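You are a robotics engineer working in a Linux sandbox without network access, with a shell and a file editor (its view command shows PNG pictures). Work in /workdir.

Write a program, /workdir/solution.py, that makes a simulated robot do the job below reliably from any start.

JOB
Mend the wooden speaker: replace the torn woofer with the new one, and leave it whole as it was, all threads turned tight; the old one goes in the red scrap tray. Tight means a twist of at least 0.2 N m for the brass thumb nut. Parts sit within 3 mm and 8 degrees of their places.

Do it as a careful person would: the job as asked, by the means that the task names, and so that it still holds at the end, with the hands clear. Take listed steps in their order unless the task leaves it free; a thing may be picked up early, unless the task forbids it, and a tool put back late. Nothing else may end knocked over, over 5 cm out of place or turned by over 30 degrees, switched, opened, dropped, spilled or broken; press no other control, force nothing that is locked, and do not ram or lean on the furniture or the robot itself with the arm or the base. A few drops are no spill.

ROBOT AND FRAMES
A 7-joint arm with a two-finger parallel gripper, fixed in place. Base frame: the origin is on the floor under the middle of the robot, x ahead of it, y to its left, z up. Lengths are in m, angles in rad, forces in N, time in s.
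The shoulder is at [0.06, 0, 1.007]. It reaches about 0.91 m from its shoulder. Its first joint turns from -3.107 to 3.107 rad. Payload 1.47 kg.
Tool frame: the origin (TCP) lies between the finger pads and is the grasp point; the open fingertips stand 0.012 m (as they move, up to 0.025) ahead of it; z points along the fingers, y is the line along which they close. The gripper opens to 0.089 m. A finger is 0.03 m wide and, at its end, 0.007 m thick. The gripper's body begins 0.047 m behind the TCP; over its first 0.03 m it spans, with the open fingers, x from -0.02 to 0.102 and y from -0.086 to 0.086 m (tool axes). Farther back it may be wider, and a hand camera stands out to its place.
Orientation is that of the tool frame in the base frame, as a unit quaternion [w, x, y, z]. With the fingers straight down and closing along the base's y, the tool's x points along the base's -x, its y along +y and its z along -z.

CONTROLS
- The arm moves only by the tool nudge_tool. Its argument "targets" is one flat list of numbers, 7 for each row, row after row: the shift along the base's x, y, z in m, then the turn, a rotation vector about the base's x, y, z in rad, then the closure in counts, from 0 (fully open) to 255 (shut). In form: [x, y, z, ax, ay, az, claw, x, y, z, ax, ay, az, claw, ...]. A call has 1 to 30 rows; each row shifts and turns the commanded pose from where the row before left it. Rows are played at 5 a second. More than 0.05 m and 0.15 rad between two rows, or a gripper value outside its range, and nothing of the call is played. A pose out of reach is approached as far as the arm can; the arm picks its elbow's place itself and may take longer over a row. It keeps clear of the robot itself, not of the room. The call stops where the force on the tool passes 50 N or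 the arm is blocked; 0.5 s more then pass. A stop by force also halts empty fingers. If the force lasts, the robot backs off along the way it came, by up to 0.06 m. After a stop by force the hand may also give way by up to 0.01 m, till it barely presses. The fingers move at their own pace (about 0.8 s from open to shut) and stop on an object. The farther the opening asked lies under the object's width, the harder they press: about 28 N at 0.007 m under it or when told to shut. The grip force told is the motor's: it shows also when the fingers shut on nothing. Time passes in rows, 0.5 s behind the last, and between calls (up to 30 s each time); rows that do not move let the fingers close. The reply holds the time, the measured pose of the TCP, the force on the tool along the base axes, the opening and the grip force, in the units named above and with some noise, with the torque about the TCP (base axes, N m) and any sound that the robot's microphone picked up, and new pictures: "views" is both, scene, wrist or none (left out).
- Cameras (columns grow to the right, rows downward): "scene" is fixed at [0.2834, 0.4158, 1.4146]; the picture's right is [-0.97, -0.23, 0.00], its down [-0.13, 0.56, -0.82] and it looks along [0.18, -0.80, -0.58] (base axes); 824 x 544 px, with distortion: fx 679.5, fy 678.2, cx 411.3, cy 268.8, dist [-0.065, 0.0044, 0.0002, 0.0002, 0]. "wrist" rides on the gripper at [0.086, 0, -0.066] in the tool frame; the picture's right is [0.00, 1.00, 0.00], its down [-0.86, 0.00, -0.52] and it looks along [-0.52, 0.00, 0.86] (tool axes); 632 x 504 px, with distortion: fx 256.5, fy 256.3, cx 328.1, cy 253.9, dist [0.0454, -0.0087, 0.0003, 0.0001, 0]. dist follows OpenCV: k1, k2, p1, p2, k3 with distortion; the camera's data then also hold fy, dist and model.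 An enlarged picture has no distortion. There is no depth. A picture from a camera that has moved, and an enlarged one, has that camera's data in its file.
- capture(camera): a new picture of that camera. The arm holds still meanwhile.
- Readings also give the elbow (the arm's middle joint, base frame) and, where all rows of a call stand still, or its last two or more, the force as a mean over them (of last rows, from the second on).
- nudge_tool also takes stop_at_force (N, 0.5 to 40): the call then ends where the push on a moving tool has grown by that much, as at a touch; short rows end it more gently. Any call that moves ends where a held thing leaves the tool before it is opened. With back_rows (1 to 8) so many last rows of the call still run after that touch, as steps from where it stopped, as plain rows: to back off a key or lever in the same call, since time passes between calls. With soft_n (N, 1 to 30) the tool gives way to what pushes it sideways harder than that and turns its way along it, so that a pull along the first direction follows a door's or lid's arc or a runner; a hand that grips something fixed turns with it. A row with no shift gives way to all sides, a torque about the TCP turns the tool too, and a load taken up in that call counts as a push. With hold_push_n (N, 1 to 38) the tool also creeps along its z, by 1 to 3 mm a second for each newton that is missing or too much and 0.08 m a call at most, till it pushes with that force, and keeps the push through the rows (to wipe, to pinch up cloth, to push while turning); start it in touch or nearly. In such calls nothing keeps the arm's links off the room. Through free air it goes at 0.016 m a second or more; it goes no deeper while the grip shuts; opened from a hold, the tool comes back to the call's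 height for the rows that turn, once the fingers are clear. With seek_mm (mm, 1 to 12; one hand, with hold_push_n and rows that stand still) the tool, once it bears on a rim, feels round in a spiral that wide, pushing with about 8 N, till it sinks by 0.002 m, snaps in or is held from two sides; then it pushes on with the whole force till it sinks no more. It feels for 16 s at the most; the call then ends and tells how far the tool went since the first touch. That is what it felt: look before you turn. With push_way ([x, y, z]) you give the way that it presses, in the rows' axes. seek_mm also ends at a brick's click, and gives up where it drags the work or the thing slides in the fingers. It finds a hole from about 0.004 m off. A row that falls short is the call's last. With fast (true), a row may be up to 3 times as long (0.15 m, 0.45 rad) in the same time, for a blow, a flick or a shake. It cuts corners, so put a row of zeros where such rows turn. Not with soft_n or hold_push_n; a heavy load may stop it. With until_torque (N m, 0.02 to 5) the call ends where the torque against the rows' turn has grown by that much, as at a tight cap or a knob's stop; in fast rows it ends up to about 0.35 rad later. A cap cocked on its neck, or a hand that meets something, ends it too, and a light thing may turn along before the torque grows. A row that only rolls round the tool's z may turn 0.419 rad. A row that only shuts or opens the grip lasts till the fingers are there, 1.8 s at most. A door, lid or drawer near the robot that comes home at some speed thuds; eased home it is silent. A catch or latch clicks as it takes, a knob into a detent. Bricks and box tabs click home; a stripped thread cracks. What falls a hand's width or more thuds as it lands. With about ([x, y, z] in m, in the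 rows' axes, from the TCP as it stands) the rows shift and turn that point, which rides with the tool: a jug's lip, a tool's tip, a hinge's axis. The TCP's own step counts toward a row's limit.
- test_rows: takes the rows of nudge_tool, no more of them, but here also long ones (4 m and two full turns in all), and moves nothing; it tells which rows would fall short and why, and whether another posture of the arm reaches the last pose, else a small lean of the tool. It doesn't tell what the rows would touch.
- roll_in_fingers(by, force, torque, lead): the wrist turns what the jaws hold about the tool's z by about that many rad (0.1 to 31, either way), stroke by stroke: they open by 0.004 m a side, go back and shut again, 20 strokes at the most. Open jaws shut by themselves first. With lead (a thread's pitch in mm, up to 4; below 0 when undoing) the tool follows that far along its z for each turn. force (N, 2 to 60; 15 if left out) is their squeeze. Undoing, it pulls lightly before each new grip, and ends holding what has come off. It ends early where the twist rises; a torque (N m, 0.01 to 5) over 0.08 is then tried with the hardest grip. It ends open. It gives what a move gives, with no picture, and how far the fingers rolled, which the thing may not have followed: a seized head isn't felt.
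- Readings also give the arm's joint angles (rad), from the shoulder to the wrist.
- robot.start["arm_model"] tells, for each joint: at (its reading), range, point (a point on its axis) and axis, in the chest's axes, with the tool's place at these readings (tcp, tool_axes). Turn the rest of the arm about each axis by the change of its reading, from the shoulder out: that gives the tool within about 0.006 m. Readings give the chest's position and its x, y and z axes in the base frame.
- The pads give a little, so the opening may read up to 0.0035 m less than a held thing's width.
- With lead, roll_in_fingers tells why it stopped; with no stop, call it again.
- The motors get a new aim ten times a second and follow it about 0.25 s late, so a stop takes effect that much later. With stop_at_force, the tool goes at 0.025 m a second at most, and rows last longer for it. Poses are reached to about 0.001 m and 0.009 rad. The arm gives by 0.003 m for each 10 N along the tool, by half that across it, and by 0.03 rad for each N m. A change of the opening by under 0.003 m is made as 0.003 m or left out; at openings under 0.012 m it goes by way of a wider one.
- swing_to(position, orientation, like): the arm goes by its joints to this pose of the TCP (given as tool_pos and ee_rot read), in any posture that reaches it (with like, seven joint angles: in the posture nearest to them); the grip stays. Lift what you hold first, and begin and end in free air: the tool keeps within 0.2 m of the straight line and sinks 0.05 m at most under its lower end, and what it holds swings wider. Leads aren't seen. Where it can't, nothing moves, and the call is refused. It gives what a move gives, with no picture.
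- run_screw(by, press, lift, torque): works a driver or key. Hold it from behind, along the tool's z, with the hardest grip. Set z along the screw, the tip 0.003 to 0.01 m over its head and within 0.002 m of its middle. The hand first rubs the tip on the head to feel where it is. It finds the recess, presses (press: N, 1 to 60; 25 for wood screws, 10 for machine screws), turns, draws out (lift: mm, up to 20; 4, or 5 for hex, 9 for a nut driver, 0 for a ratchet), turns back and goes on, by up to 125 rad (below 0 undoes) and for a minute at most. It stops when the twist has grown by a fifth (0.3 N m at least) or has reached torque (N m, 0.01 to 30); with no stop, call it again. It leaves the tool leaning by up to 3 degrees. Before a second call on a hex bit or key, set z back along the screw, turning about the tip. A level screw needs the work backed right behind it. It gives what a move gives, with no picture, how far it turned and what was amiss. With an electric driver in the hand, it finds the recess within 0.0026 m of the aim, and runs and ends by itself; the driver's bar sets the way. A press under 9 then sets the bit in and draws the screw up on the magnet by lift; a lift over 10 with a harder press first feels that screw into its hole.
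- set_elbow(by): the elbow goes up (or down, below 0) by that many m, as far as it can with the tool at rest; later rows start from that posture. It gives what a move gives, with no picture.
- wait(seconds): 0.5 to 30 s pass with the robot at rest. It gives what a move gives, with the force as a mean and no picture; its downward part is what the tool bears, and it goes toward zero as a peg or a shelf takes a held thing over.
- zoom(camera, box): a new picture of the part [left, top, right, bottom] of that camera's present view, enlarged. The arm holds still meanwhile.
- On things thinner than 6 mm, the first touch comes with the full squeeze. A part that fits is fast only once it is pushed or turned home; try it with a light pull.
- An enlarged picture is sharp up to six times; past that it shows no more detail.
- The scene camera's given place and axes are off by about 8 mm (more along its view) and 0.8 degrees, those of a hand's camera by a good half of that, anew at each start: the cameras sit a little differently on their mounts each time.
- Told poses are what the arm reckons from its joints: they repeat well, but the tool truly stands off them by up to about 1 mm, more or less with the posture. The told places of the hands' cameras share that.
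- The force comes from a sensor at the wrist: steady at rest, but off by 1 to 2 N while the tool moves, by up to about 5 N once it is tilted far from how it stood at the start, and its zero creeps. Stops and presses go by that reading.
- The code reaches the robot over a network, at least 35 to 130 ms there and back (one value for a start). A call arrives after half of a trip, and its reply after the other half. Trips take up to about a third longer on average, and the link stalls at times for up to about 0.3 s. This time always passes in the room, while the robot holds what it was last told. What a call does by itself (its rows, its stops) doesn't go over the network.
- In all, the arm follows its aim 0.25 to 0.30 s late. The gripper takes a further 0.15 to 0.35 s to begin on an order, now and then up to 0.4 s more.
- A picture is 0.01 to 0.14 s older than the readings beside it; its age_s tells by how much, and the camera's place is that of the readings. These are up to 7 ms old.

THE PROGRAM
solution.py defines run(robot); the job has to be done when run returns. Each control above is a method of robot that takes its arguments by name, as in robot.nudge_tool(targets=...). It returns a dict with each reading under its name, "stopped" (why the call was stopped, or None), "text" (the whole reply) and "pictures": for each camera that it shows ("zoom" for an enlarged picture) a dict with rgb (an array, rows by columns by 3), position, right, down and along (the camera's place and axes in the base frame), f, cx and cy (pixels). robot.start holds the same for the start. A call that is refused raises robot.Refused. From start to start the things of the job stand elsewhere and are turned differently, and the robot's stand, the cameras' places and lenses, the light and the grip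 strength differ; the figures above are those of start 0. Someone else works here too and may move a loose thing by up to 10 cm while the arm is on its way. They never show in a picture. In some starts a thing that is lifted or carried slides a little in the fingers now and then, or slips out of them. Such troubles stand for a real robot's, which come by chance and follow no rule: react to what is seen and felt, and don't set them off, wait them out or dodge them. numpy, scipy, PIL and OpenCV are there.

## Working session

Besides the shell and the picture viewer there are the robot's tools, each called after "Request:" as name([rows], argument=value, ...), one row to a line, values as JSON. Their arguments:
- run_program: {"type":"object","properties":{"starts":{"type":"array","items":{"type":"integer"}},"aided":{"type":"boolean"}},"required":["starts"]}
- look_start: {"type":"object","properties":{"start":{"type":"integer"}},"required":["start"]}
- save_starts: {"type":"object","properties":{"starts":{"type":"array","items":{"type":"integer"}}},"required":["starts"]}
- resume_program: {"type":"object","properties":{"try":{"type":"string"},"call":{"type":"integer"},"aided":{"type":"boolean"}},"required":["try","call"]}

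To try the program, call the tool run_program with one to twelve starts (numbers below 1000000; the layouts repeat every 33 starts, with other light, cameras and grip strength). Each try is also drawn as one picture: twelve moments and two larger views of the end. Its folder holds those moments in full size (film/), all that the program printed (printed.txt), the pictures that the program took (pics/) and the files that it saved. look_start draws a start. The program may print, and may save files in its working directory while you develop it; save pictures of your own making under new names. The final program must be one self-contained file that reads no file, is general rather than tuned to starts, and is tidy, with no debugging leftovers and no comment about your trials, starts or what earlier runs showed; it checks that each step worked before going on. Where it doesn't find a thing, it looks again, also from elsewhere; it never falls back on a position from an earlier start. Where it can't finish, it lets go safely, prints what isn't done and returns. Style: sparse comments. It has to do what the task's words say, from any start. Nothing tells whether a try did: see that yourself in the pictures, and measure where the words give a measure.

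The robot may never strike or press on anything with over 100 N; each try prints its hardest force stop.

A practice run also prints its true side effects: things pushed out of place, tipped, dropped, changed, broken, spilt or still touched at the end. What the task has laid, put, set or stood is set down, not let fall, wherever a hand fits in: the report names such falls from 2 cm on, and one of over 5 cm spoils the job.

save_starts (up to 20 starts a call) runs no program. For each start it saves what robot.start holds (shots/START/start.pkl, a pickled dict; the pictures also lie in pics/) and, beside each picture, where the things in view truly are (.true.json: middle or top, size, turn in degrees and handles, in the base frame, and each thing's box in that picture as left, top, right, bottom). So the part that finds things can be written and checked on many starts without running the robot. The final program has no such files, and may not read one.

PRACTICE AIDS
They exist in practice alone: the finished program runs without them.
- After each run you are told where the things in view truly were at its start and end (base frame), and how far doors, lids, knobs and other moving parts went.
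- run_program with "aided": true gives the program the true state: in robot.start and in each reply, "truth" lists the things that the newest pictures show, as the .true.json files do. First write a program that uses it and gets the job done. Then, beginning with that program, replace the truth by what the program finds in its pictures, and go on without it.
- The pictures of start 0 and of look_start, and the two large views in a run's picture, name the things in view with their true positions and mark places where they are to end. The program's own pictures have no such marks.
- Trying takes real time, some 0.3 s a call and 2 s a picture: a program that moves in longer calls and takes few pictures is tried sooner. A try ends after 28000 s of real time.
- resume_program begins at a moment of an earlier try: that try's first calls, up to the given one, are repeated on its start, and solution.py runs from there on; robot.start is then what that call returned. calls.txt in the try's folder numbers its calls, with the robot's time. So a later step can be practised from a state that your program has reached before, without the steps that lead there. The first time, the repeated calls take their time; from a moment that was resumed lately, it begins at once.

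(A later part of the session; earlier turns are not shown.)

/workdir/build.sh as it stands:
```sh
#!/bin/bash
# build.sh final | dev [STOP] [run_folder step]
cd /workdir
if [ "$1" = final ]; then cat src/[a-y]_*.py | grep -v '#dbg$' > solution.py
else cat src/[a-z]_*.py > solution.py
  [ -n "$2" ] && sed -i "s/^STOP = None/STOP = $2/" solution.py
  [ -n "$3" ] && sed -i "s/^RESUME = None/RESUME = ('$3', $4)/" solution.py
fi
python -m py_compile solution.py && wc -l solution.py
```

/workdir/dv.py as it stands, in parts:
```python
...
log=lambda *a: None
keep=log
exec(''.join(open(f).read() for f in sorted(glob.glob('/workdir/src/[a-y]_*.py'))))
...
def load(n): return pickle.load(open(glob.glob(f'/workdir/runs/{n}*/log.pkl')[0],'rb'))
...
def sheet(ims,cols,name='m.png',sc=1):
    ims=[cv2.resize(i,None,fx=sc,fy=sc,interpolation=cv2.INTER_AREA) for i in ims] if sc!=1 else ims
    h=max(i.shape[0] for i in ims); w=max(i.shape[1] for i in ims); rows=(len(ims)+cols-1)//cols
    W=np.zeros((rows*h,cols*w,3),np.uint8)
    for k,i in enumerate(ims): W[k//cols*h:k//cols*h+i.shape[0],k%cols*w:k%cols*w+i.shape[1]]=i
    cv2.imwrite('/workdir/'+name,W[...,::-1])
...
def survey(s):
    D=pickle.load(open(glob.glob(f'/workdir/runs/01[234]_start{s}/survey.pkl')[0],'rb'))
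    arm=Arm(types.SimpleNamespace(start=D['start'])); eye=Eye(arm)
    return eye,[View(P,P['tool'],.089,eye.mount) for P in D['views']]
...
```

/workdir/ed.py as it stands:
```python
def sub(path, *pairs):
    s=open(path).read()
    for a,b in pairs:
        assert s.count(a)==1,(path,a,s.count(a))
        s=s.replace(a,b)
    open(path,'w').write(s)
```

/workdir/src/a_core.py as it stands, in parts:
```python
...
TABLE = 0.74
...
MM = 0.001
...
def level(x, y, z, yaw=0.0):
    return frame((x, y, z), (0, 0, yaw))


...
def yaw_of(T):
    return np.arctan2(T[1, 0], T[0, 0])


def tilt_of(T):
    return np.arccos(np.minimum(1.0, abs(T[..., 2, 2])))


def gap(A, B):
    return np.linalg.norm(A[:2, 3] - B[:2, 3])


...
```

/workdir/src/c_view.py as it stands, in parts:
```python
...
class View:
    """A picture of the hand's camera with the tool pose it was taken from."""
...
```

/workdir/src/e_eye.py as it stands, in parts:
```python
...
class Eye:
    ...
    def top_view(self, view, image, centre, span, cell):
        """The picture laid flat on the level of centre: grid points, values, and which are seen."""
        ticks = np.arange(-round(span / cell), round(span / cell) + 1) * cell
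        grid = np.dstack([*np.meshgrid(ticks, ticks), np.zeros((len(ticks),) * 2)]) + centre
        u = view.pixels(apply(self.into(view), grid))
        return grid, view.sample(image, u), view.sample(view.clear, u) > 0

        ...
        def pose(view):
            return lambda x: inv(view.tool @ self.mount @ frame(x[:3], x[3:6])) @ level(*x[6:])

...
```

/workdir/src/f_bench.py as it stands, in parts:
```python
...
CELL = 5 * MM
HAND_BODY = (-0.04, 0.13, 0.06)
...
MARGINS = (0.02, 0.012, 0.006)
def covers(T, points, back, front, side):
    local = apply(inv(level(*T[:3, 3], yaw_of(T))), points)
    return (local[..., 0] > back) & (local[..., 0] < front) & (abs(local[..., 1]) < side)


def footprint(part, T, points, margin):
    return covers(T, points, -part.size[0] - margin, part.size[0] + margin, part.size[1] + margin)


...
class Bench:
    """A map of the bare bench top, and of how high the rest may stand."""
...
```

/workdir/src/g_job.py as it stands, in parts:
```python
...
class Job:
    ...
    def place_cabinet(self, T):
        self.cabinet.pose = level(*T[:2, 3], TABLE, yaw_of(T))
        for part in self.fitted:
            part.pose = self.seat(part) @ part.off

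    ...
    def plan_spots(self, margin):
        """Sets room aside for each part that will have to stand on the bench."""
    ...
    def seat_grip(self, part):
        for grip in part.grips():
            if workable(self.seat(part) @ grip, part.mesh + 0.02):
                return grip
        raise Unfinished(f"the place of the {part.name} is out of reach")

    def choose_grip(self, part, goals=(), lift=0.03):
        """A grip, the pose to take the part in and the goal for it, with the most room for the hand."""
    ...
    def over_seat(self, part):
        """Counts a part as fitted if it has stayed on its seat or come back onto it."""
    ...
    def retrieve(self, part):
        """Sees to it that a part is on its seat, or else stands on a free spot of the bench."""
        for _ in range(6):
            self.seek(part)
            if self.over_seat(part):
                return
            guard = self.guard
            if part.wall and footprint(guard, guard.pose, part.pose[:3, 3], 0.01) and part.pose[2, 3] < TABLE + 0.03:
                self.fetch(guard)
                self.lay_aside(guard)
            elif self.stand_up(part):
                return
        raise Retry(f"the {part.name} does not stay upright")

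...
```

```bash
cd /workdir; cat > t13.py <<'EOF'
from dv import *
import sys
F=pickle.load(open('found.pkl','rb'))
ims=[]
for s in map(int,sys.argv[1:]):
    D=pickle.load(open(glob.glob(f'/workdir/runs/01[234]_start{s}/survey.pkl')[0],'rb'))
    job=Job(types.SimpleNamespace(start=D['start'])); eye=job.eye
    V=[View(P,P['tool'],.089,eye.mount) for P in D['views']]; t0=time.time()
    cab,woof,tray=job.cabinet,job.woofer,job.tray
    job.place_cabinet(F[s]['speaker cabinet']); woof.pose,tray.pose=F[s]['woofer'],F[s]['scrap tray']
    B=job.bench=Bench(eye,V,cab,tray,job.things)
    for margin in MARGINS:
        if job.plan_spots(margin): break
    else: margin=None
    got=[(p,p.spot,job.choose_grip(p)[0] if p is woof else job.seat_grip(p)) for p in job.things if p.spot is not None]
    print(s,margin,len(got),[round(float(tilt_of(g[2])),2) for g in got],[round(float(gap(g[1],cab.pose)),2) for g in got],round(time.time()-t0,1),flush=True)
    acc=[]
    for v in V:
        g,rgb,seen=eye.top_view(v,v.rgb,np.array([.06,0,TABLE]),.95,CELL); acc.append(np.where(seen[...,None],rgb,np.nan))
    im=np.nan_to_num(np.nanmedian(acc,0)).astype(np.uint8).copy()
    im[B.bare]=im[B.bare]//2+120; im[B.heights>0]//=2
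    for p,sp,G in got:
        im[footprint(p,sp,B.grid,0)]=(0,0,255) if p is not woof else (255,0,255)
        m=covers(sp@G,B.grid,*HAND_BODY); im[m&~ndimage.binary_erosion(m)]=(255,0,0)
    c=(cab.pose[:2,3]+tray.pose[:2,3])/2*.8; i,j=int(190+c[1]/CELL),int(190+(c[0]-.06)/CELL); im=np.pad(im,((60,60),(60,60),(0,0)))
    ims.append(im[i+60-105:i+60+105,j+60-105:j+60+105][::-1])
sheet([cv2.resize(i,None,fx=1.3,fy=1.3) for i in ims],6,name='m%s.png'%sys.argv[1])
EOF
(python -W ignore t13.py $(seq 0 16) > o1.txt 2>&1 &  python -W ignore t13.py $(seq 17 32) > o2.txt 2>&1; wait); cat o1.txt o2.txt
```

```text
Traceback (most recent call last):
  File "/workdir/t13.py", line 13, in <module>
    if job.plan_spots(margin): break
       ~~~~~~~~~~~~~~^^^^^^^^
  File "<string>", line 1271, in plan_spots
NameError: name 'pp' is not defined. Did you mean: 'np'?
Traceback (most recent call last):
  File "/workdir/t13.py", line 13, in <module>
    if job.plan_spots(margin): break
       ~~~~~~~~~~~~~~^^^^^^^^
  File "<string>", line 1271, in plan_spots
NameError: name 'pp' is not defined. Did you mean: 'np'?
```

```bash
cd /workdir && sed -i 's/^keep=log/keep=pp=diff=truth=brief=log/' dv.py && (python -W ignore t13.py $(seq 0 16) > o1.txt 2>&1 &  python -W ignore t13.py $(seq 17 32) > o2.txt 2>&1; wait); cat o1.txt o2.txt
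```

```text
0 0.02 6 [0.0, 0.0, 0.0, 0.0, 0.0, 0.0] [0.25, 0.15, 0.21, 0.21, 0.18, 0.49] 3.2
1 0.02 7 [0.45, 0.0, 0.0, 0.0, 0.0, 0.0, 0.0] [0.23, 0.22, 0.2, 0.41, 0.18, 0.44, 0.44] 3.2
2 0.02 7 [0.25, 0.0, 0.0, 0.0, 0.0, 0.0, 0.0] [0.19, 0.26, 0.22, 0.27, 0.27, 0.31, 0.51] 3.2
3 0.02 7 [0.3, 0.0, 0.0, 0.0, 0.0, 0.0, 0.0] [0.54, 0.43, 0.19, 0.22, 0.17, 0.18, 0.38] 3.2
4 0.02 6 [0.0, 0.0, 0.0, 0.0, 0.0, 0.0] [0.43, 0.16, 0.19, 0.17, 0.19, 0.36] 2.8
5 0.02 7 [0.55, 0.0, 0.0, 0.0, 0.0, 0.0, 0.0] [0.42, 0.25, 0.19, 0.19, 0.47, 0.47, 0.34] 3.3
6 0.02 7 [0.1, 0.0, 0.0, 0.0, 0.0, 0.0, 0.0] [0.42, 0.23, 0.2, 0.26, 0.21, 0.42, 0.33] 3.2
7 0.02 7 [0.25, 0.0, 0.0, 0.0, 0.0, 0.0, 0.0] [0.54, 0.44, 0.2, 0.2, 0.17, 0.23, 0.37] 3.3
8 0.02 7 [0.8, 0.0, 0.0, 0.0, 0.0, 0.0, 0.0] [0.65, 0.22, 0.18, 0.34, 0.34, 0.48, 0.48] 3.1
9 0.02 7 [0.35, 0.0, 0.0, 0.0, 0.0, 0.0, 0.0] [0.57, 0.45, 0.16, 0.2, 0.18, 0.19, 0.4] 3.0
10 0.012 7 [0.15, 0.0, 0.0, 0.0, 0.0, 0.0, 0.0] [0.21, 0.58, 0.18, 0.26, 0.33, 0.38, 0.41] 4.8
11 0.02 7 [0.35, 0.0, 0.0, 0.0, 0.0, 0.0, 0.0] [0.67, 0.24, 0.21, 0.24, 0.48, 0.55, 0.49] 2.9
12 0.02 7 [0.45, 0.0, 0.0, 0.0, 0.0, 0.0, 0.0] [0.23, 0.69, 0.33, 0.37, 0.18, 0.34, 0.31] 2.9
13 0.02 7 [0.35, 0.0, 0.0, 0.0, 0.0, 0.0, 0.0] [0.23, 0.5, 0.17, 0.25, 0.44, 0.45, 0.28] 3.3
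14 0.02 7 [0.35, 0.0, 0.0, 0.0, 0.0, 0.0, 0.0] [0.57, 0.5, 0.21, 0.18, 0.25, 0.46, 0.28] 3.2
15 0.02 7 [0.45, 0.0, 0.0, 0.0, 0.0, 0.0, 0.0] [0.63, 0.22, 0.15, 0.35, 0.39, 0.43, 0.5] 3.1
16 0.02 7 [0.15, 0.0, 0.0, 0.0, 0.0, 0.0, 0.0] [0.52, 0.52, 0.54, 0.61, 0.61, 0.63, 0.29] 3.2
17 0.02 7 [0.3, 0.0, 0.0, 0.0, 0.0, 0.0, 0.0] [0.52, 0.24, 0.18, 0.2, 0.21, 0.2, 0.49] 3.2
18 0.02 7 [0.55, 0.0, 0.0, 0.0, 0.1, 0.1, 0.0] [0.57, 0.51, 0.17, 0.25, 0.64, 0.65, 0.28] 3.3
19 0.02 7 [0.35, 0.0, 0.0, 0.0, 0.0, 0.0, 0.0] [0.53, 0.22, 0.17, 0.34, 0.62, 0.63, 0.48] 3.1
20 0.02 7 [0.6, 0.0, 0.0, 0.0, 0.0, 0.0, 0.0] [0.65, 0.44, 0.18, 0.44, 0.46, 0.5, 0.27] 3.0
21 0.02 7 [0.15, 0.0, 0.0, 0.0, 0.0, 0.0, 0.0] [0.7, 0.5, 0.17, 0.16, 0.19, 0.17, 0.47] 3.0
22 0.02 7 [0.4, 0.0, 0.0, 0.0, 0.0, 0.0, 0.0] [0.23, 0.23, 0.19, 0.2, 0.21, 0.27, 0.41] 3.1
23 0.02 7 [0.7, 0.0, 0.0, 0.0, 0.0, 0.0, 0.0] [0.23, 0.63, 0.43, 0.5, 0.18, 0.77, 0.44] 3.0
24 0.02 6 [0.0, 0.0, 0.0, 0.0, 0.0, 0.0] [0.39, 0.21, 0.23, 0.17, 0.25, 0.35] 2.8
25 0.02 7 [0.25, 0.0, 0.0, 0.0, 0.0, 0.0, 0.0] [0.69, 0.23, 0.22, 0.35, 0.35, 0.35, 0.52] 3.0
26 0.02 7 [0.35, 0.0, 0.0, 0.0, 0.0, 0.0, 0.0] [0.51, 0.23, 0.6, 0.63, 0.2, 0.66, 0.47] 3.1
27 0.02 7 [0.35, 0.0, 0.0, 0.0, 0.0, 0.0, 0.0] [0.58, 0.23, 0.18, 0.26, 0.47, 0.54, 0.48] 3.2
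28 0.02 7 [0.15, 0.0, 0.0, 0.0, 0.0, 0.0, 0.0] [0.61, 0.59, 0.25, 0.3, 0.44, 0.53, 0.27] 3.1
29 0.02 7 [0.35, 0.0, 0.0, 0.0, 0.0, 0.0, 0.0] [0.57, 0.22, 0.18, 0.23, 0.51, 0.51, 0.27] 3.2
30 0.02 6 [0.0, 0.0, 0.0, 0.0, 0.0, 0.0] [0.23, 0.19, 0.2, 0.21, 0.27, 0.24] 2.8
31 0.02 7 [0.45, 0.0, 0.0, 0.0, 0.0, 0.0, 0.0] [0.26, 0.39, 0.19, 0.2, 0.26, 0.27, 0.22] 3.2
32 0.02 7 [0.25, 0.0, 0.0, 0.0, 0.0, 0.0, 0.0] [0.27, 0.6, 0.16, 0.2, 0.17, 0.19, 0.4] 3.0
```

```bash
cd /workdir && ls runs | tail -20; cat lg.sh; grep -n -A12 "step 5" runs/020_start2/log.txt | head -5; grep -n -B3 -A8 "RETRY" runs/020_start2/log.txt | cut -c1-260 | head -40
```

```text
018_start0
018_start24
018_start31
018_start8
019_start0
019_start24
019_start31
019_start8
020_start18
020_start2
020_start24
020_start8
021_start11
021_start22
021_start3
021_start4
021_start5
021_start6
021_start7
021_start9
#!/bin/bash
# lg.sh run from_step [to_step] : condensed log
f=runs/$1/log.txt
sed -n "/== step $2 /,/== step ${3:-99} /p" $f | grep -v 'settled\|^  File\|^    \S\|  stroke\|~~~' | sed 's/stopped in row \([0-9]*\): FORCE/F\1/; s/ T\[[^]]*\]//; s/  */ /g' | cut -c1-${W:-190}
80: 133   282 == step 5 take_off thumb nut
81- 136   286 locate cabinet (0.6627 0.1436 0.7403 y-44.6 t0.0) 0.71 [0.05 0.34 0.30 mm | 0.0 0.0 -0.0 deg] true-est [-0.73  0.41 -0.8 ] yaw -0.4 tilt 0
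82- 136   286    cabinet [0.05 0.34 0.13 mm | -0.0 -0.0 -0.0 deg]
83- 139   290    settled 0.7 [-0.15 0.69 -0.20 mm | 0.0 -0.0 -0.0 deg]
84- 140   290 last look thumb nut [-0.33 -0.14 -0.01 mm | 0.0 -0.0 0.0 deg] 0.64 true-est [-0.06  0.39  0.01] yaw -0.4 tilt 0
99- 176   379 pull False [-0.21 -0.11 -7.10 mm | 0.0 -0.0 0.2 deg] w0.0259 F[-0.4  0.2 -1. ] T[-0.02 -0.05 -0.01] j7 0.21 
100- 177   381 lift w0.0259 F[-0.1  0.3 -0.8] T[-0.02 -0.01  0.  ] j7 0.21 
101- 179   385    ! nudge_tool stopped in row 8: the held thing left the tool; the commanded pose is now the measured one heard: thud
102: 179   385 RETRY the hand was stopped on its way w0.0000 F[-0.1  0.1 -0.4] T[0.01 0.   0.  ] j7 0.73 heard: thud | stopped in row 8: the held thing left the tool; the commanded pose is now the measured one
103- 184   392 locate cabinet (0.6624 0.1436 0.7403 y-44.6 t0.0) 0.76 [-0.18 0.17 0.33 mm | -0.0 -0.0 -0.1 deg] true-est [-0.45  0.36 -0.83] yaw -0.4 tilt 0
104- 184   392    cabinet [-0.09 0.13 0.25 mm | -0.0 -0.0 -0.1 deg]
105- 187   396 locate thumb nut (0.5096 0.0275 0.7401 y-0.0 t0.0) 0.05 [24.50 -3.92 0.14 mm | 0.0 0.0 36.1 deg] true-est [ 0.37 53.52 -0.14] yaw -49.0 tilt 0
106- 190   399 hunt thumb nut (0.5170 0.2010 0.7401 y-0.0 t0.0) 0.24 true-est [  -6.97 -120.03   -0.1 ] yaw -49.0 tilt 0
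107- 193   402 hunt thumb nut (0.3725 0.2370 0.7406 y-0.0 t0.0) 0.64 true-est [ 137.47 -155.96   -0.61] yaw -49.0 tilt 0
108- 196   406 locate thumb nut (0.3680 0.2144 0.7399 y0.0 t0.0) 0.2 [-4.48 -22.55 -0.13 mm | 0.0 -0.0 0.0 deg] true-est [ 141.95 -133.41    0.13] yaw -49.0 tilt 0
109- 200   412 hunt thumb nut (0.3925 0.2443 0.7399 y0.0 t0.0) 0.29 true-est [ 117.5  -163.27    0.1 ] yaw -49.0 tilt 0
110- 203   416 hunt thumb nut (0.3691 0.2450 0.7406 y-0.0 t0.0) 0.63 true-est [ 140.87 -164.03   -0.57] yaw -49.0 tilt 0
```

```bash
cd /workdir && cat ed.py && python - <<'EOF'
from ed import sub
sub('src/g_job.py',
("""            if self.over_seat(part):
                return
            guard = self.guard
""","""            if self.over_seat(part):
                return
            if not part.wall and tilt_of(part.pose) < 0.04 and part.pose[2, 3] < TABLE + 3 * MM:
                part.pose = level(*part.pose[:2, 3], TABLE, yaw_of(part.pose))
                return
            guard = self.guard
"""))
EOF
./build.sh dev None
```

```text
def sub(path, *pairs):
    s=open(path).read()
    for a,b in pairs:
        assert s.count(a)==1,(path,a,s.count(a))
        s=s.replace(a,b)
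    open(path,'w').write(s)
1777 solution.py
```

Request:
run_program(starts=[34,35,36,38], aided=true)

```text
start 34: the program ran to its end; ended at 1044 s after 509 calls; force stops 0; side effects: none; picture: runs/022_start34/film.png
truly, at the start (base frame, m): speaker cabinet middle [0.594, 0.079, 0.796], turned -43.0 degrees; woofer middle [0.864, 0.179, 0.774], turned -115.0 degrees; clamp ring middle [0.568, 0.104, 0.832], turned -43.0 degrees; brass thumb nut middle [0.521, 0.053, 0.845], turned -43.0 degrees; brass thumb nut middle [0.615, 0.154, 0.845], turned -43.0 degrees; red terminal cap middle [0.613, 0.037, 0.836], turned -43.0 degrees; black terminal cap middle [0.637, 0.064, 0.836], turned -43.0 degrees; wire guard middle [0.594, 0.079, 0.852], turned -43.0 degrees; torn woofer middle [0.58, 0.092, 0.806], turned -43.0 degrees; scrap tray top [0.569, 0.364, 0.744], turned -45.0 degrees
truly, at the end (base frame, m): speaker cabinet middle [0.594, 0.079, 0.796], turned -43.0 degrees; woofer middle [0.58, 0.092, 0.806], turned -43.0 degrees; clamp ring middle [0.567, 0.103, 0.832], turned -43.0 degrees; brass thumb nut middle [0.521, 0.053, 0.845], turned -113.0 degrees; brass thumb nut middle [0.614, 0.154, 0.845], turned 99.0 degrees; red terminal cap middle [0.613, 0.037, 0.836], turned -1.0 degrees; black terminal cap middle [0.637, 0.064, 0.836], turned -61.0 degrees; wire guard middle [0.594, 0.079, 0.852], turned -43.0 degrees; torn woofer middle [0.569, 0.364, 0.778], turned -45.0 degrees; scrap tray top [0.569, 0.364, 0.744], turned -45.0 degrees; red scrap tray middle [0.569, 0.364, 0.755], turned -45.0 degrees
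done

start 35: the program ran to its end; ended at 1069 s after 533 calls; force stops 0; side effects: none; picture: runs/022_start35/film.png
truly, at the start (base frame, m): speaker cabinet middle [0.663, 0.144, 0.796], turned -45.0 degrees; woofer middle [0.843, 0.012, 0.774], turned 23.0 degrees; clamp ring middle [0.637, 0.169, 0.832], turned -45.0 degrees; brass thumb nut middle [0.588, 0.12, 0.845], turned -45.0 degrees; brass thumb nut middle [0.685, 0.218, 0.845], turned -45.0 degrees; red terminal cap middle [0.68, 0.101, 0.836], turned -45.0 degrees; black terminal cap middle [0.705, 0.127, 0.836], turned -45.0 degrees; wire guard middle [0.663, 0.144, 0.852], turned -45.0 degrees; torn woofer middle [0.649, 0.157, 0.806], turned -45.0 degrees; scrap tray top [0.498, 0.364, 0.744], turned -45.0 degrees; red scrap tray middle [0.498, 0.364, 0.755], turned -45.0 degrees; speaker leaflet middle [0.754, 0.433, 0.873], turned -37.0 degrees
truly, at the end (base frame, m): speaker cabinet middle [0.662, 0.144, 0.796], turned -44.0 degrees; woofer middle [0.648, 0.157, 0.806], turned -45.0 degrees; clamp ring middle [0.637, 0.169, 0.832], turned -44.0 degrees; brass thumb nut middle [0.588, 0.12, 0.845], turned -6.0 degrees; brass thumb nut middle [0.685, 0.218, 0.845], turned -43.0 degrees; red terminal cap middle [0.679, 0.101, 0.836], turned -34.0 degrees; black terminal cap middle [0.705, 0.127, 0.836], turned -149.0 degrees; wire guard middle [0.662, 0.144, 0.852], turned -44.0 degrees; torn woofer middle [0.497, 0.362, 0.778], turned -45.0 degrees; speaker leaflet middle [0.754, 0.433, 0.873], turned -37.0 degrees; red scrap tray middle [0.498, 0.364, 0.755], turned -45.0 degrees; body sleeve middle [0.926, -0.106, 0.775], turned -45.0 degrees
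the new woofer is not where it was; trying again
done

start 36: the program ran to its end; ended at 1521 s after 788 calls; force stops 0; side effects: none; picture: runs/022_start36/film.png
truly, at the start (base frame, m): speaker cabinet middle [0.589, 0.055, 0.796], turned -41.0 degrees; woofer middle [0.839, 0.168, 0.774], turned 29.0 degrees; clamp ring middle [0.562, 0.079, 0.832], turned -41.0 degrees; brass thumb nut middle [0.517, 0.027, 0.845], turned -41.0 degrees; brass thumb nut middle [0.607, 0.131, 0.845], turned -41.0 degrees; red terminal cap middle [0.609, 0.014, 0.836], turned -41.0 degrees; black terminal cap middle [0.633, 0.041, 0.836], turned -41.0 degrees; wire guard middle [0.589, 0.055, 0.852], turned -41.0 degrees; torn woofer middle [0.574, 0.068, 0.806], turned -41.0 degrees; scrap tray top [0.64, 0.294, 0.744], turned -45.0 degrees
truly, at the end (base frame, m): speaker cabinet middle [0.588, 0.054, 0.796], turned -42.0 degrees; woofer middle [0.574, 0.067, 0.806], turned -41.0 degrees; clamp ring middle [0.562, 0.078, 0.832], turned -42.0 degrees; brass thumb nut middle [0.515, 0.026, 0.845], turned -66.0 degrees; brass thumb nut middle [0.607, 0.129, 0.845], turned -74.0 degrees; red terminal cap middle [0.607, 0.012, 0.836], turned -47.0 degrees; black terminal cap middle [0.718, -0.148, 0.749], turned -52.0 degrees; wire guard middle [0.34, 0.331, 0.768], turned 40.0 degrees; torn woofer middle [0.638, 0.291, 0.778], turned -45.0 degrees; red scrap tray middle [0.64, 0.294, 0.755], turned -45.0 degrees; speaker leaflet middle [0.979, 0.36, 0.873], turned -52.0 degrees
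the black cap is not where it was; trying again
the black cap is caught; trying again
the black cap is caught; trying again
the black cap is caught; trying again
the black cap is caught; trying again
the black cap is caught; trying again
the black cap is caught; trying again
the black cap is caught; trying again
FAILED Unfinished('one step went wrong time after time')

start 38: the program ran to its end; ended at 2103 s after 1134 calls; force stops 0; side effects: none; picture: runs/022_start38/film.png
truly, at the start (base frame, m): speaker cabinet middle [0.573, 0.089, 0.796], turned -39.0 degrees; woofer middle [0.875, 0.101, 0.774], turned -156.0 degrees; clamp ring middle [0.545, 0.112, 0.832], turned -39.0 degrees; brass thumb nut middle [0.502, 0.058, 0.845], turned -39.0 degrees; brass thumb nut middle [0.588, 0.166, 0.845], turned -39.0 degrees; red terminal cap middle [0.594, 0.049, 0.836], turned -39.0 degrees; black terminal cap middle [0.617, 0.077, 0.836], turned -39.0 degrees; wire guard middle [0.573, 0.089, 0.852], turned -39.0 degrees; torn woofer middle [0.558, 0.101, 0.806], turned -39.0 degrees; scrap tray top [0.64, 0.294, 0.744], turned -45.0 degrees; red scrap tray middle [0.64, 0.294, 0.755], turned -45.0 degrees; blue channel board middle [0.38, 0.54, 0.756], turned -45.0 degrees
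truly, at the end (base frame, m): speaker cabinet middle [0.572, 0.089, 0.796], turned -39.0 degrees; woofer middle [0.558, 0.101, 0.806], turned -39.0 degrees; clamp ring middle [0.545, 0.112, 0.832], turned -38.0 degrees; brass thumb nut middle [0.536, 0.054, 0.845], turned -140.0 degrees; brass thumb nut middle [0.587, 0.166, 0.845], turned 51.0 degrees; red terminal cap middle [0.22, 0.401, 0.749], turned 40.0 degrees; black terminal cap middle [0.171, 0.361, 0.749], turned 40.0 degrees; wire guard middle [0.335, 0.325, 0.768], turned 40.0 degrees; torn woofer middle [0.64, 0.293, 0.778], turned -45.0 degrees; scrap tray top [0.64, 0.294, 0.744], turned -45.0 degrees
the thumb nut did not come along; trying again
the thumb nut is not where it was; trying again
the thumb nut is not where it was; trying again
the hand was stopped on its way; trying again
the hand was stopped on its way; trying again
the hand was stopped on its way; trying again
the hand was stopped on its way; trying again
the hand was stopped on its way; trying again
the hand was stopped on its way; trying again
the hand was stopped on its way; trying again
FAILED Unfinished('one step went wrong time after time')
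```

```bash
cd /workdir && echo 35; grep -B3 -A14 RETRY runs/022_start35/log.txt | grep -v settled | cut -c1-220; echo 36;  grep -B6 -A24 -m1 RETRY runs/022_start36/log.txt | grep -v settled | cut -c1-220
```

```text
35
 228   472 locate new woofer (0.8275 0.0056 0.7399 y22.7 t0.0) 0.82 [-0.72 -0.24 -0.09 mm | -0.0 0.0 -0.0 deg] true-est [ 0.29  0.07 -0.41] yaw 0.3 tilt 0
 231   478 last look new woofer [0.01 -0.14 0.00 mm | 0.0 -0.0 0.3 deg] 0.03 true-est [ 63.27 -25.89  -0.5 ] yaw -6.0 tilt 0
 231   478 RETRY the new woofer is not where it was w0.0396 F[ 0.3 -0.8  0.3] T[0.1  0.05 0.04] j7 -0.47 
 234   483 locate cabinet (0.6616 0.1444 0.7398 y-44.6 t0.0) 0.79 [-0.55 -0.16 -0.17 mm | -0.0 -0.0 0.1 deg] true-est [ 0.42 -0.36 -0.33] yaw -0.4 tilt 0
 234   483    cabinet [-0.57 -0.09 0.04 mm | -0.0 0.0 0.1 deg]
 243   494 examine new woofer [82.75  0.56 79.3 ] (0.8902 -0.0172 0.7397 y17.1 t0.4) 1.0 0.74 true-est [-0.18 -1.45 -0.12] yaw -0.1 tilt 0
 252   510 examine new woofer [89.05 -1.75 79.27] (0.8900 -0.0186 0.7399 y16.9 t1.0) 1.0 0.78 true-est [ 0.28 -0.76 -0.32] yaw 0.1 tilt 0
 255   520 locate new woofer (0.8902 -0.0181 0.7397 y17.1 t0.0) 0.83 [0.36 0.43 -0.29 mm | -0.0 0.0 0.2 deg] true-est [ 0.02 -0.77 -0.21] yaw -0.1 tilt 0
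 258   525 last look new woofer [0.43 0.16 -0.06 mm | -0.0 -0.0 -0.1 deg] 0.77 true-est [-0.36 -1.01 -0.44] yaw -0.0 tilt 0
 264   533 grasp new woofer [0.60 -0.14 -0.41 mm | -0.0 -0.2 -0.1 deg] 0.5 w0.0220 F[ 0.8 -1.1  0. ] T[0.11 0.08 0.07] j7 -0.13 
 265   535 lift w0.0220 F[ 0.3 -0.9 -3.8] T[0.1  0.05 0.07] j7 -0.13 
 270   549 hold new woofer [-0.22 0.15 -0.04 mm | 0.0 0.1 0.1 deg] 0.79 0.74 true-est [0.11 0.38 0.01] yaw 0.1 tilt 0
 272   555 lower 3.5 [ 0.22  0.5  -0.03] w0.0220 F[ 0.2 -0.9 -4. ] T[0.1  0.04 0.05] j7 1.22 stopped in row 6: FORCE
 277   561 locate new woofer (0.1700 0.4410 0.7397 y90.0 t0.0) 0.88 [0.98 0.00 -0.28 mm | 0.0 -0.0 -0.0 deg] true-est [ 0.99 -0.48 -0.22] yaw 0.0 tilt 0
36
 461   956 lower 22 [ 0.31 -0.88  0.3 ] w0.0160 F[-0.1 -2.5  0.5] T[ 0.1  -0.1   0.04] j7 0.74 heard: snap | stopped in row 11: FORCE
 464   958 inspect red cap [0.01 -0.39 0.47 mm | 0.0 -0.0 0.0 deg] 0.45 0.6 true-est [-0.41  0.16 -0.47] yaw -5.8 tilt 0
 464   958 == step 16 put_on black cap
 467   963 locate black cap (0.7402 -0.0602 0.7399 y0.0 t0.0) 0.72 [0.31 -0.00 -0.09 mm | 0.0 0.0 50.0 deg] true-est [-0.2   0.24 -0.91] yaw -50.0 tilt 0
 470   970 last look black cap [-1.67 -6.31 0.30 mm | 0.0 -0.0 0.0 deg] 0.1 true-est [-16.56 -84.48  -1.3 ] yaw -7.0 tilt 0
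 470   970 RETRY the black cap is not where it was w0.0221 F[-0.3 -0.5 -0.1] T[ 0.07 -0.03  0.01] j7 0.68 
 473   975 locate cabinet (0.5891 0.0554 0.7396 y-41.7 t0.0) 0.75 [0.12 0.20 -0.43 mm | -0.0 0.0 -0.5 deg] true-est [-1.12 -0.4  -0.07] yaw 0.7 tilt 0
 473   975    cabinet [-0.12 0.06 0.01 mm | 0.0 -0.0 -0.2 deg]
 482   985 examine black cap [74.02 -6.02 75.17] none False 0.0 
 503  1022 examine black cap [47.75  1.75 82.3 ] (0.4629 0.0589 0.8306 y121.4 t64.1) -0.44 0.24 true-est [ 249.17 -213.68  -77.23] yaw -173.4 tilt 0
 512  1040 examine black cap [46.29  3.53 82.42] (0.4589 0.0705 0.8127 y89.3 t3.8) 1.0 0.3 true-est [ 258.49 -218.78  -73.66] yaw -141.3 tilt 0
 521  1058 examine black cap [45.95  7.08 82.17] (0.4608 0.0705 0.8282 y150.8 t27.3) -0.89 0.19 true-est [ 261.72 -217.68  -70.27] yaw 157.2 tilt 0
 532  1078 examine black cap [43.5  64.   79.81] (0.4618 0.5905 0.7461 y-131.5 t69.4) -0.35 0.3 true-est [ 262.59 -745.43    6.42] yaw 79.5 tilt 0
 541  1094 examine black cap [45.6  59.67 74.29] (0.4516 0.5896 0.7438 y135.9 t68.9) -0.36 0.25 true-est [ 259.86 -744.25    8.77] yaw 172.1 tilt 0
 551  1109 examine black cap [44.75 65.25 79.38] (0.4046 0.6499 0.7505 y153.0 t84.2) -0.1 0.25 true-est [ 306.36 -790.82   -0.45] yaw 155.0 tilt 0
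 560  1126 examine black cap [41.09 64.35 74.95] (0.4036 0.6536 0.7448 y38.3 t71.2) -0.32 0.2 true-est [ 307.81 -794.8     7.42] yaw -90.3 tilt 0
 570  1142 examine black cap [35.25 77.75 75.56] (0.3051 0.7470 0.7507 y144.1 t87.3) -0.05 0.28 true-est [ 405.8  -901.95   -1.18] yaw 163.9 tilt 0
 580  1159 examine black cap [31.15 75.32 75.02] (0.3192 0.7610 0.7514 y-62.3 t86.1) -0.07 0.2 true-est [ 405.82 -901.96   -1.71] yaw 10.3 tilt 0
 589  1177 examine black cap [72.5  -1.5  80.19] (0.7294 0.0442 0.8275 y-27.8 t71.2) 0.32 0.27 true-est [  -4.38 -185.88  -81.67] yaw -24.2 tilt 0
 598  1193 examine black cap [72.31  3.85 83.03] (0.7226 0.0459 0.8192 y167.8 t65.4) 0.42 0.34 true-est [   1.42 -187.16  -74.4 ] yaw 140.2 tilt 0
 598  1193 odd grip (0.7141 0.0364 0.8478 y-131.9 t1.0) lean 1.16 left 0.01 w 0.0160 cost 2.3 [0.49]
 603  1211 grasp black cap [-0.30 0.06 -0.44 mm | -0.0 0.1 0.1 deg] 0.02 w0.0141 F[0.5 0.  0.5] T[-0.02  0.03  0.04] j7 2.21 
 606  1215 RETRY the black cap is caught w0.0275 F[-0.2  0.2  0. ] T[-0.03 -0.03  0.  ] j7 2.22 
 609  1221 locate cabinet (0.5891 0.0554 0.7397 y-41.8 t0.0) 0.73 [0.07 0.18 -0.32 mm | -0.0 0.0 -0.6 deg] true-est [-1.07 -0.42 -0.18] yaw 0.8 tilt 0
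 609  1221    cabinet [-0.12 0.04 -0.01 mm | 0.0 -0.0 -0.3 deg]
 618  1231 examine black cap [72.26  4.6  82.5 ] (0.7147 0.0390 0.8127 y-124.3 t4.1) 1.0 0.31 true-est [   2.55 -187.01  -73.69] yaw 72.3 tilt 0
 627  1247 examine black cap [71.54  3.9  82.17] (0.7168 0.0392 0.8130 y13.5 t1.3) 1.0 0.35 true-est [   1.45 -187.14  -74.02] yaw -65.5 tilt 0
 627  1247 odd grip (0.7221 0.0398 0.8499 y6.4 t1.1) lean -0.04 left 0.00 w 0.0160 cost 1.2 [0.]
```

```bash
cd /workdir && grep -n -v 'settled\|stroke' runs/022_start38/log.txt | grep -B9 -A70 -m1 RETRY  | sed 's/ T\[[^]]*\]//; s/  */ /g' | cut -c1-200
```

```text
79: 136 271 lower 3.5 [ 0.31 -0.19 0.5 ] w0.0257 F[-0.4 -0.2 0.4] j7 -1.67 stopped in row 6: FORCE
80: 138 274 == step 5 take_off thumb nut
81: 141 281 locate cabinet (0.5726 0.0898 0.7399 y-38.7 t0.0) 0.71 [-0.17 0.18 -0.05 mm | 0.0 0.0 0.1 deg] true-est [ 0.38 -0.8 -0.45] yaw -0.3 tilt 0
82: 141 281 cabinet [-0.17 0.21 -0.12 mm | -0.0 0.0 0.1 deg]
84: 144 284 last look thumb nut [-0.07 0.00 -0.01 mm | 0.0 -0.0 0.0 deg] 0.64 true-est [ 0.7 -0.34 0.01] yaw -0.2 tilt 0
87: 149 290 grasp thumb nut [0.29 0.28 -0.50 mm | 0.1 -0.0 -0.1 deg] 0.0 w0.0260 F[0.2 0.4 0.2] j7 0.79 
98: 178 366 pull False [0.00 -0.21 -7.90 mm | 0.0 0.0 0.2 deg] w0.0260 F[-0.4 -0.1 -0.1] j7 1.64 
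99: 179 368 lift w0.0260 F[-0.3 0.2 -0.3] j7 1.64 
100: 180 370 ! nudge_tool stopped in row 3: the held thing left the tool; the commanded pose is now the measured one
101: 180 370 RETRY the thumb nut did not come along w0.0000 F[-0.3 0.1 0.1] j7 1.64 stopped in row 3: the held thing left the tool; the commanded pose is now the measured one
102: 185 377 locate cabinet (0.5726 0.0897 0.7400 y-38.8 t0.0) 0.77 [-0.10 0.14 0.05 mm | -0.0 0.0 -0.0 deg] true-est [ 0.36 -0.72 -0.55] yaw -0.2 tilt 0
103: 185 377 cabinet [-0.12 0.22 0.09 mm | -0.0 -0.0 -0.0 deg]
104: 194 387 examine thumb nut [50.2 5.83 83.61] (0.5339 0.0538 0.8515 y-76.0 t3.8) -1.0 0.3 true-est [ 0.49 -0.14 0.49] yaw -64.0 tilt 180
105: 203 406 examine thumb nut [53.34 5.42 84.2 ] (0.5348 0.0545 0.8525 y61.9 t3.3) -1.0 0.2 true-est [-0.43 -0.33 -0.5 ] yaw 158.1 tilt 180
106: 222 439 examine thumb nut [44.91 16.33 81.22] (0.4910 0.2033 0.8173 y-118.6 t78.6) -0.2 0.24 true-est [-15.35 56.01 -68.89] yaw -63.4 tilt 0
107: 231 459 examine thumb nut [30.25 54.75 80.88] none False 0.0 
108: 240 475 examine thumb nut [88.75 45.75 82.13] none False 0.0 
109: 249 491 examine thumb nut [35.75 59.75 81.4 ] none False 0.0 
110: 258 509 examine thumb nut [47. 7. 83.35] (0.5003 0.1007 0.8350 y-114.0 t81.7) -0.14 0.21 true-est [ 26.88 -47.89 10.97] yaw -26.0 tilt 180
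111: 267 526 examine thumb nut [55.5 7. 83.96] (0.5340 0.0544 0.8521 y16.5 t3.2) -1.0 0.41 true-est [ 0.37 -0.27 -0.11] yaw -156.5 tilt 180
112: 276 546 examine thumb nut [53.35 5.42 84.26] (0.5344 0.0540 0.8522 y-51.6 t3.5) -1.0 0.19 true-est [-0.03 0.04 -0.25] yaw -88.4 tilt 180
113: 285 563 examine thumb nut [47. -1.5 76. ] (0.4583 0.0044 0.7450 y-130.7 t70.0) -0.34 0.23 true-est [ 71.03 44.91 102.44] yaw -9.3 tilt 180
114: 294 581 examine thumb nut [55.5 -1.5 82.73] none False 0.0 
115: 303 595 examine thumb nut [47. 15.5 82.84] (0.5064 0.0997 0.8349 y-57.4 t56.0) -0.56 0.25 true-est [ 21.94 -47.13 13.98] yaw -82.6 tilt 180
116: 312 615 examine thumb nut [55.5 15.5 83.91] (0.5125 0.1188 0.8249 y163.0 t52.3) 0.61 0.2 true-est [ 26.73 -66.72 15.78] yaw 57.0 tilt 180
117: 321 634 examine thumb nut [38.5 7. 75.27] (0.4437 0.0868 0.8102 y-42.2 t74.0) 0.28 0.26 true-est [ 94.47 -27.53 32.91] yaw -97.8 tilt 180
118: 330 651 examine thumb nut [43.8 7.97 81.28] none False 0.0 
119: 339 666 examine thumb nut [64. 7. 83.99] (0.6239 0.0653 0.8206 y6.4 t59.0) 0.51 0.26 true-est [-85.04 -14.83 20.83] yaw -146.4 tilt 180
120: 348 684 examine thumb nut [61.73 7.01 82.55] (0.6111 0.0752 0.8294 y-77.0 t67.5) -0.38 0.21 true-est [-82.11 -17.2 18.31] yaw -63.0 tilt 180
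121: 357 700 examine thumb nut [38.5 15.5 75.19] (0.3443 0.1483 0.7401 y118.4 t55.4) 0.57 0.29 true-est [140.77 110.76 2.92] yaw 59.6 tilt 0
122: 363 718 off course [15.98 154.97 10.87 mm | -0.1 -3.0 0.1 deg] [ 0.55 -2.03 -0.73 3.16 -0.77 1.47 0.08]
123: 372 728 examine thumb nut [33.88 14.28 74.55] (0.3243 0.1349 0.7401 y141.3 t84.6) 0.09 0.27 true-est [151.77 115.16 6.24] yaw 36.7 tilt 0
124: 381 744 examine thumb nut [64. -1.5 83.06] none False 0.0 
125: 390 760 examine thumb nut [ 55.5 -10. 79.02] none False 0.0 
126: 399 778 examine thumb nut [64. 15.5 82.32] none False 0.0 
127: 408 795 examine thumb nut [47. 24. 75.52] (0.4746 0.2507 0.7524 y20.9 t49.9) 0.64 0.31 true-est [ 2.05 1.17 -9.89] yaw 157.1 tilt 0
128: 417 812 examine thumb nut [48.05 25.49 75.85] (0.4797 0.2554 0.7403 y-59.7 t2.1) 1.0 0.41 true-est [ 1.16 -0.2 -0.33] yaw -122.3 tilt 0
129: 417 812 odd grip (0.4766 0.2591 0.7708 y129.5 t0.3) lean -0.04 left 0.00 w 0.0255 cost 0.9 [0.]
132: 421 831 grasp thumb nut [0.04 -0.01 0.10 mm | 0.1 -0.1 0.1 deg] 0.01 w0.0251 F[-0.5 -0.3 0. ] j7 -1.73 
133: 425 842 hold thumb nut [0.84 0.07 -3.33 mm | -0.0 -1.7 0.0 deg] 0.73 -0.03 true-est [-0.04 -0.14 -0.2 ] yaw -134.4 tilt 1
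135: 428 848 lower 3.5 [-0.47 -0.07 -0.39] w0.0251 F[-0.5 -0.2 0.1] j7 -1.98 stopped in row 6: FORCE
136: 433 856 locate thumb nut (0.3991 0.1546 0.7390 y0.0 t0.0) 0.77 [-0.43 -0.89 -1.00 mm | 0.0 -0.0 40.0 deg] true-est [0.9 0.4 1. ] yaw -174.0 tilt 0
137: 433 856 == step 6 take_off clamp ring
138: 436 860 locate cabinet (0.5724 0.0898 0.7401 y-38.7 t0.0) 0.76 [-0.34 0.07 0.09 mm | -0.0 -0.0 0.1 deg] true-est [ 0.59 -0.82 -0.59] yaw -0.3 tilt 0
139: 436 860 cabinet [-0.32 0.02 -0.02 mm | -0.0 -0.0 0.0 deg]
141: 440 864 last look clamp ring [-0.28 -0.29 0.08 mm | -0.0 -0.0 0.1 deg] 0.68 true-est [-0.16 -0.04 -0.08] yaw -0.4 tilt 0
144: 445 871 grasp clamp ring [-0.11 0.10 -0.80 mm | 0.1 -0.2 -0.2 deg] 0.0 w0.0155 F[-0.2 0.3 0.3] j7 -0.56 
145: 446 873 lift w0.0155 F[-0.2 -0.3 -1.9] j7 -0.56 
146: 450 883 hold clamp ring [0.30 -0.30 -0.07 mm | -0.2 0.2 0.3 deg] 0.62 0.54 true-est [ 0.67 -0.78 0.21] yaw -0.3 tilt 0
147: 452 889 lower 3.5 [ 0.49 0.04 -0.19] w0.0155 F[-0.6 -0.3 -0.2] j7 -0.82 stopped in row 7: FORCE
148: 454 891 == step 7 scrap torn woofer
149: 457 896 locate scrap tray (0.6394 0.2939 0.7397 y134.9 t0.0) 0.84 [-0.23 -0.68 -0.32 mm | -0.0 -0.0 0.0 deg] true-est [ 0.58 0.09 -21.68] yaw -179.9 tilt 0
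150: 460 899 locate cabinet (0.5724 0.0900 0.7398 y-38.7 t0.0) 0.77 [-0.43 0.17 -0.20 mm | 0.0 -0.0 0.0 deg] true-est [ 0.6 -0.95 -0.3 ] yaw -0.3 tilt 0
151: 460 899 cabinet [-0.42 0.28 -0.04 mm | -0.0 0.0 0.0 deg]
153: 464 906 last look torn woofer [-0.22 -0.17 -0.08 mm | -0.0 -0.0 -0.1 deg] 0.66 true-est [-0.14 -0.76 -0.42] yaw -0.2 tilt 0
156: 467 911 grasp torn woofer [-0.13 0.10 -0.30 mm | -0.1 0.1 -0.1 deg] 0.0 w0.0220 F[-0.2 -0.5 0.3] j7 0.88 
157: 468 913 lift w0.0220 F[-0.5 -0.3 -3.7] j7 0.88 
158: 472 922 hold torn woofer [-3.08 -0.98 -10.32 mm | -0.9 3.1 2.9 deg] 0.69 0.17 true-est [ 0.8 -0.71 0.86] yaw 0.2 tilt 3
160: 476 929 lower 3.5 [-0.23 0.04 -0.26] w0.0220 F[ 0. -0.2 -2.3] j7 1.33 stopped in row 7: FORCE
161: 481 936 locate torn woofer (0.6274 0.3055 0.7436 y-45.1 t0.0) 0.86 [-0.22 -0.38 -0.37 mm | -0.0 0.0 0.0 deg] true-est [ 1. -0.82 -0.13] yaw 0.1 tilt 0
162: 481 936 == step 8 put_on new woofer
163: 484 940 locate new woofer (0.8894 0.1087 0.7388 y-155.9 t0.0) 0.83 [1.00 0.23 -1.21 mm | -0.0 -0.0 0.3 deg] true-est [ 0.64 -0.92 0.71] yaw -0.1 tilt 0
165: 487 946 last look new woofer [-0.31 0.28 -0.07 mm | 0.0 0.0 -0.1 deg] 0.7 true-est [ 0.26 -0.82 -0.43] yaw 0.0 tilt 0
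168: 489 950 grasp new woofer [0.08 -0.05 0.55 mm | 0.1 -0.1 -0.2 deg] 0.55 w0.0220 F[-0.5 -0.3 0. ] j7 0.33 
169: 490 952 lift w0.0220 F[-0.5 -0.2 -3.9] j7 0.33 
170: 495 963 hold new woofer [-0.16 0.04 -0.35 mm | -0.1 -0.2 0.2 deg] 0.68 0.54 true-est [ 1.2 -0.13 0.12] yaw -0.3 tilt 0
171: 497 968 lower 3.5 [ 0.22 0.78 -0.32] w0.0220 F[-0.3 0. -2.2] j7 0.76 stopped in row 7: FORCE
172: 502 978 locate new woofer (0.5204 0.5008 0.7399 y-120.3 t0.0) 0.86 [-0.85 -0.03 -0.10 mm | -0.0 0.0 -0.3 deg] true-est [ 0.94 -0.51 -0.4 ] yaw 0.3 tilt 0
174: 506 984 last look new woofer [0.24 0.24 -0.09 mm | 0.0 -0.0 -0.1 deg] 0.77 true-est [ 0.9 -0.21 -0.41] yaw 0.5 tilt 0
177: 510 990 grasp new woofer [0.29 0.21 0.40 mm | 0.0 -0.0 -0.1 deg] 0.0 w0.0220 F[-0.3 -0.3 0.3] j7 2.54 
178: 511 992 lift w0.0220 F[-0.7 -0.2 -3.6] j7 2.54 
180: 516 1000 hold new woofer [-0.21 0.01 -0.21 mm | -0.0 0.1 0.2 deg] 0.74 0.7 true-est [0.39 0.06 0.21] yaw -0.4 tilt 0
182: 522 1009 lower 4 [ 0.94 0.08 -0.01] w0.0220 F[-0.7 -0.3 -1.9] j7 0.56 stopped in row 6: FORCE
183: 523 1010 lower 6 [ 0.74 0.08 -0.01] w0.0220 F[-0.5 -0.2 -1.3] j7 0.56 stopped in row 4: FORCE
184: 526 1013 inspect new woofer [0.04 0.01 -0.12 mm | -0.1 0.1 -0.2 deg] 0.72 0.4 true-est [ 0.5 -0.7 -0.35] yaw -0.0 tilt 0
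185: 526 1013 == step 9 put_on clamp ring
186: 529 1017 locate clamp ring (0.7405 -0.1155 0.7395 y129.6 t0.0) 0.79 [0.70 0.08 -0.48 mm | 0.0 -0.0 179.6 deg] true-est [ 0.49 -0.52 0.48] yaw -179.6 tilt 0
188: 532 1024 last look clamp ring [-0.40 -0.18 0.01 mm | -0.0 -0.0 0.2 deg] 0.66 true-est [ 0.89 -0.71 -0.01] yaw 0.2 tilt 0
191: 534 1028 grasp clamp ring [0.34 0.09 0.10 mm | -0.3 0.0 0.1 deg] 0.0 w0.0155 F[-0.5 0.6 1.1] j7 -0.90 
192: 535 1030 lift w0.0155 F[-0.3 0. -1.6] j7 -0.90 
```

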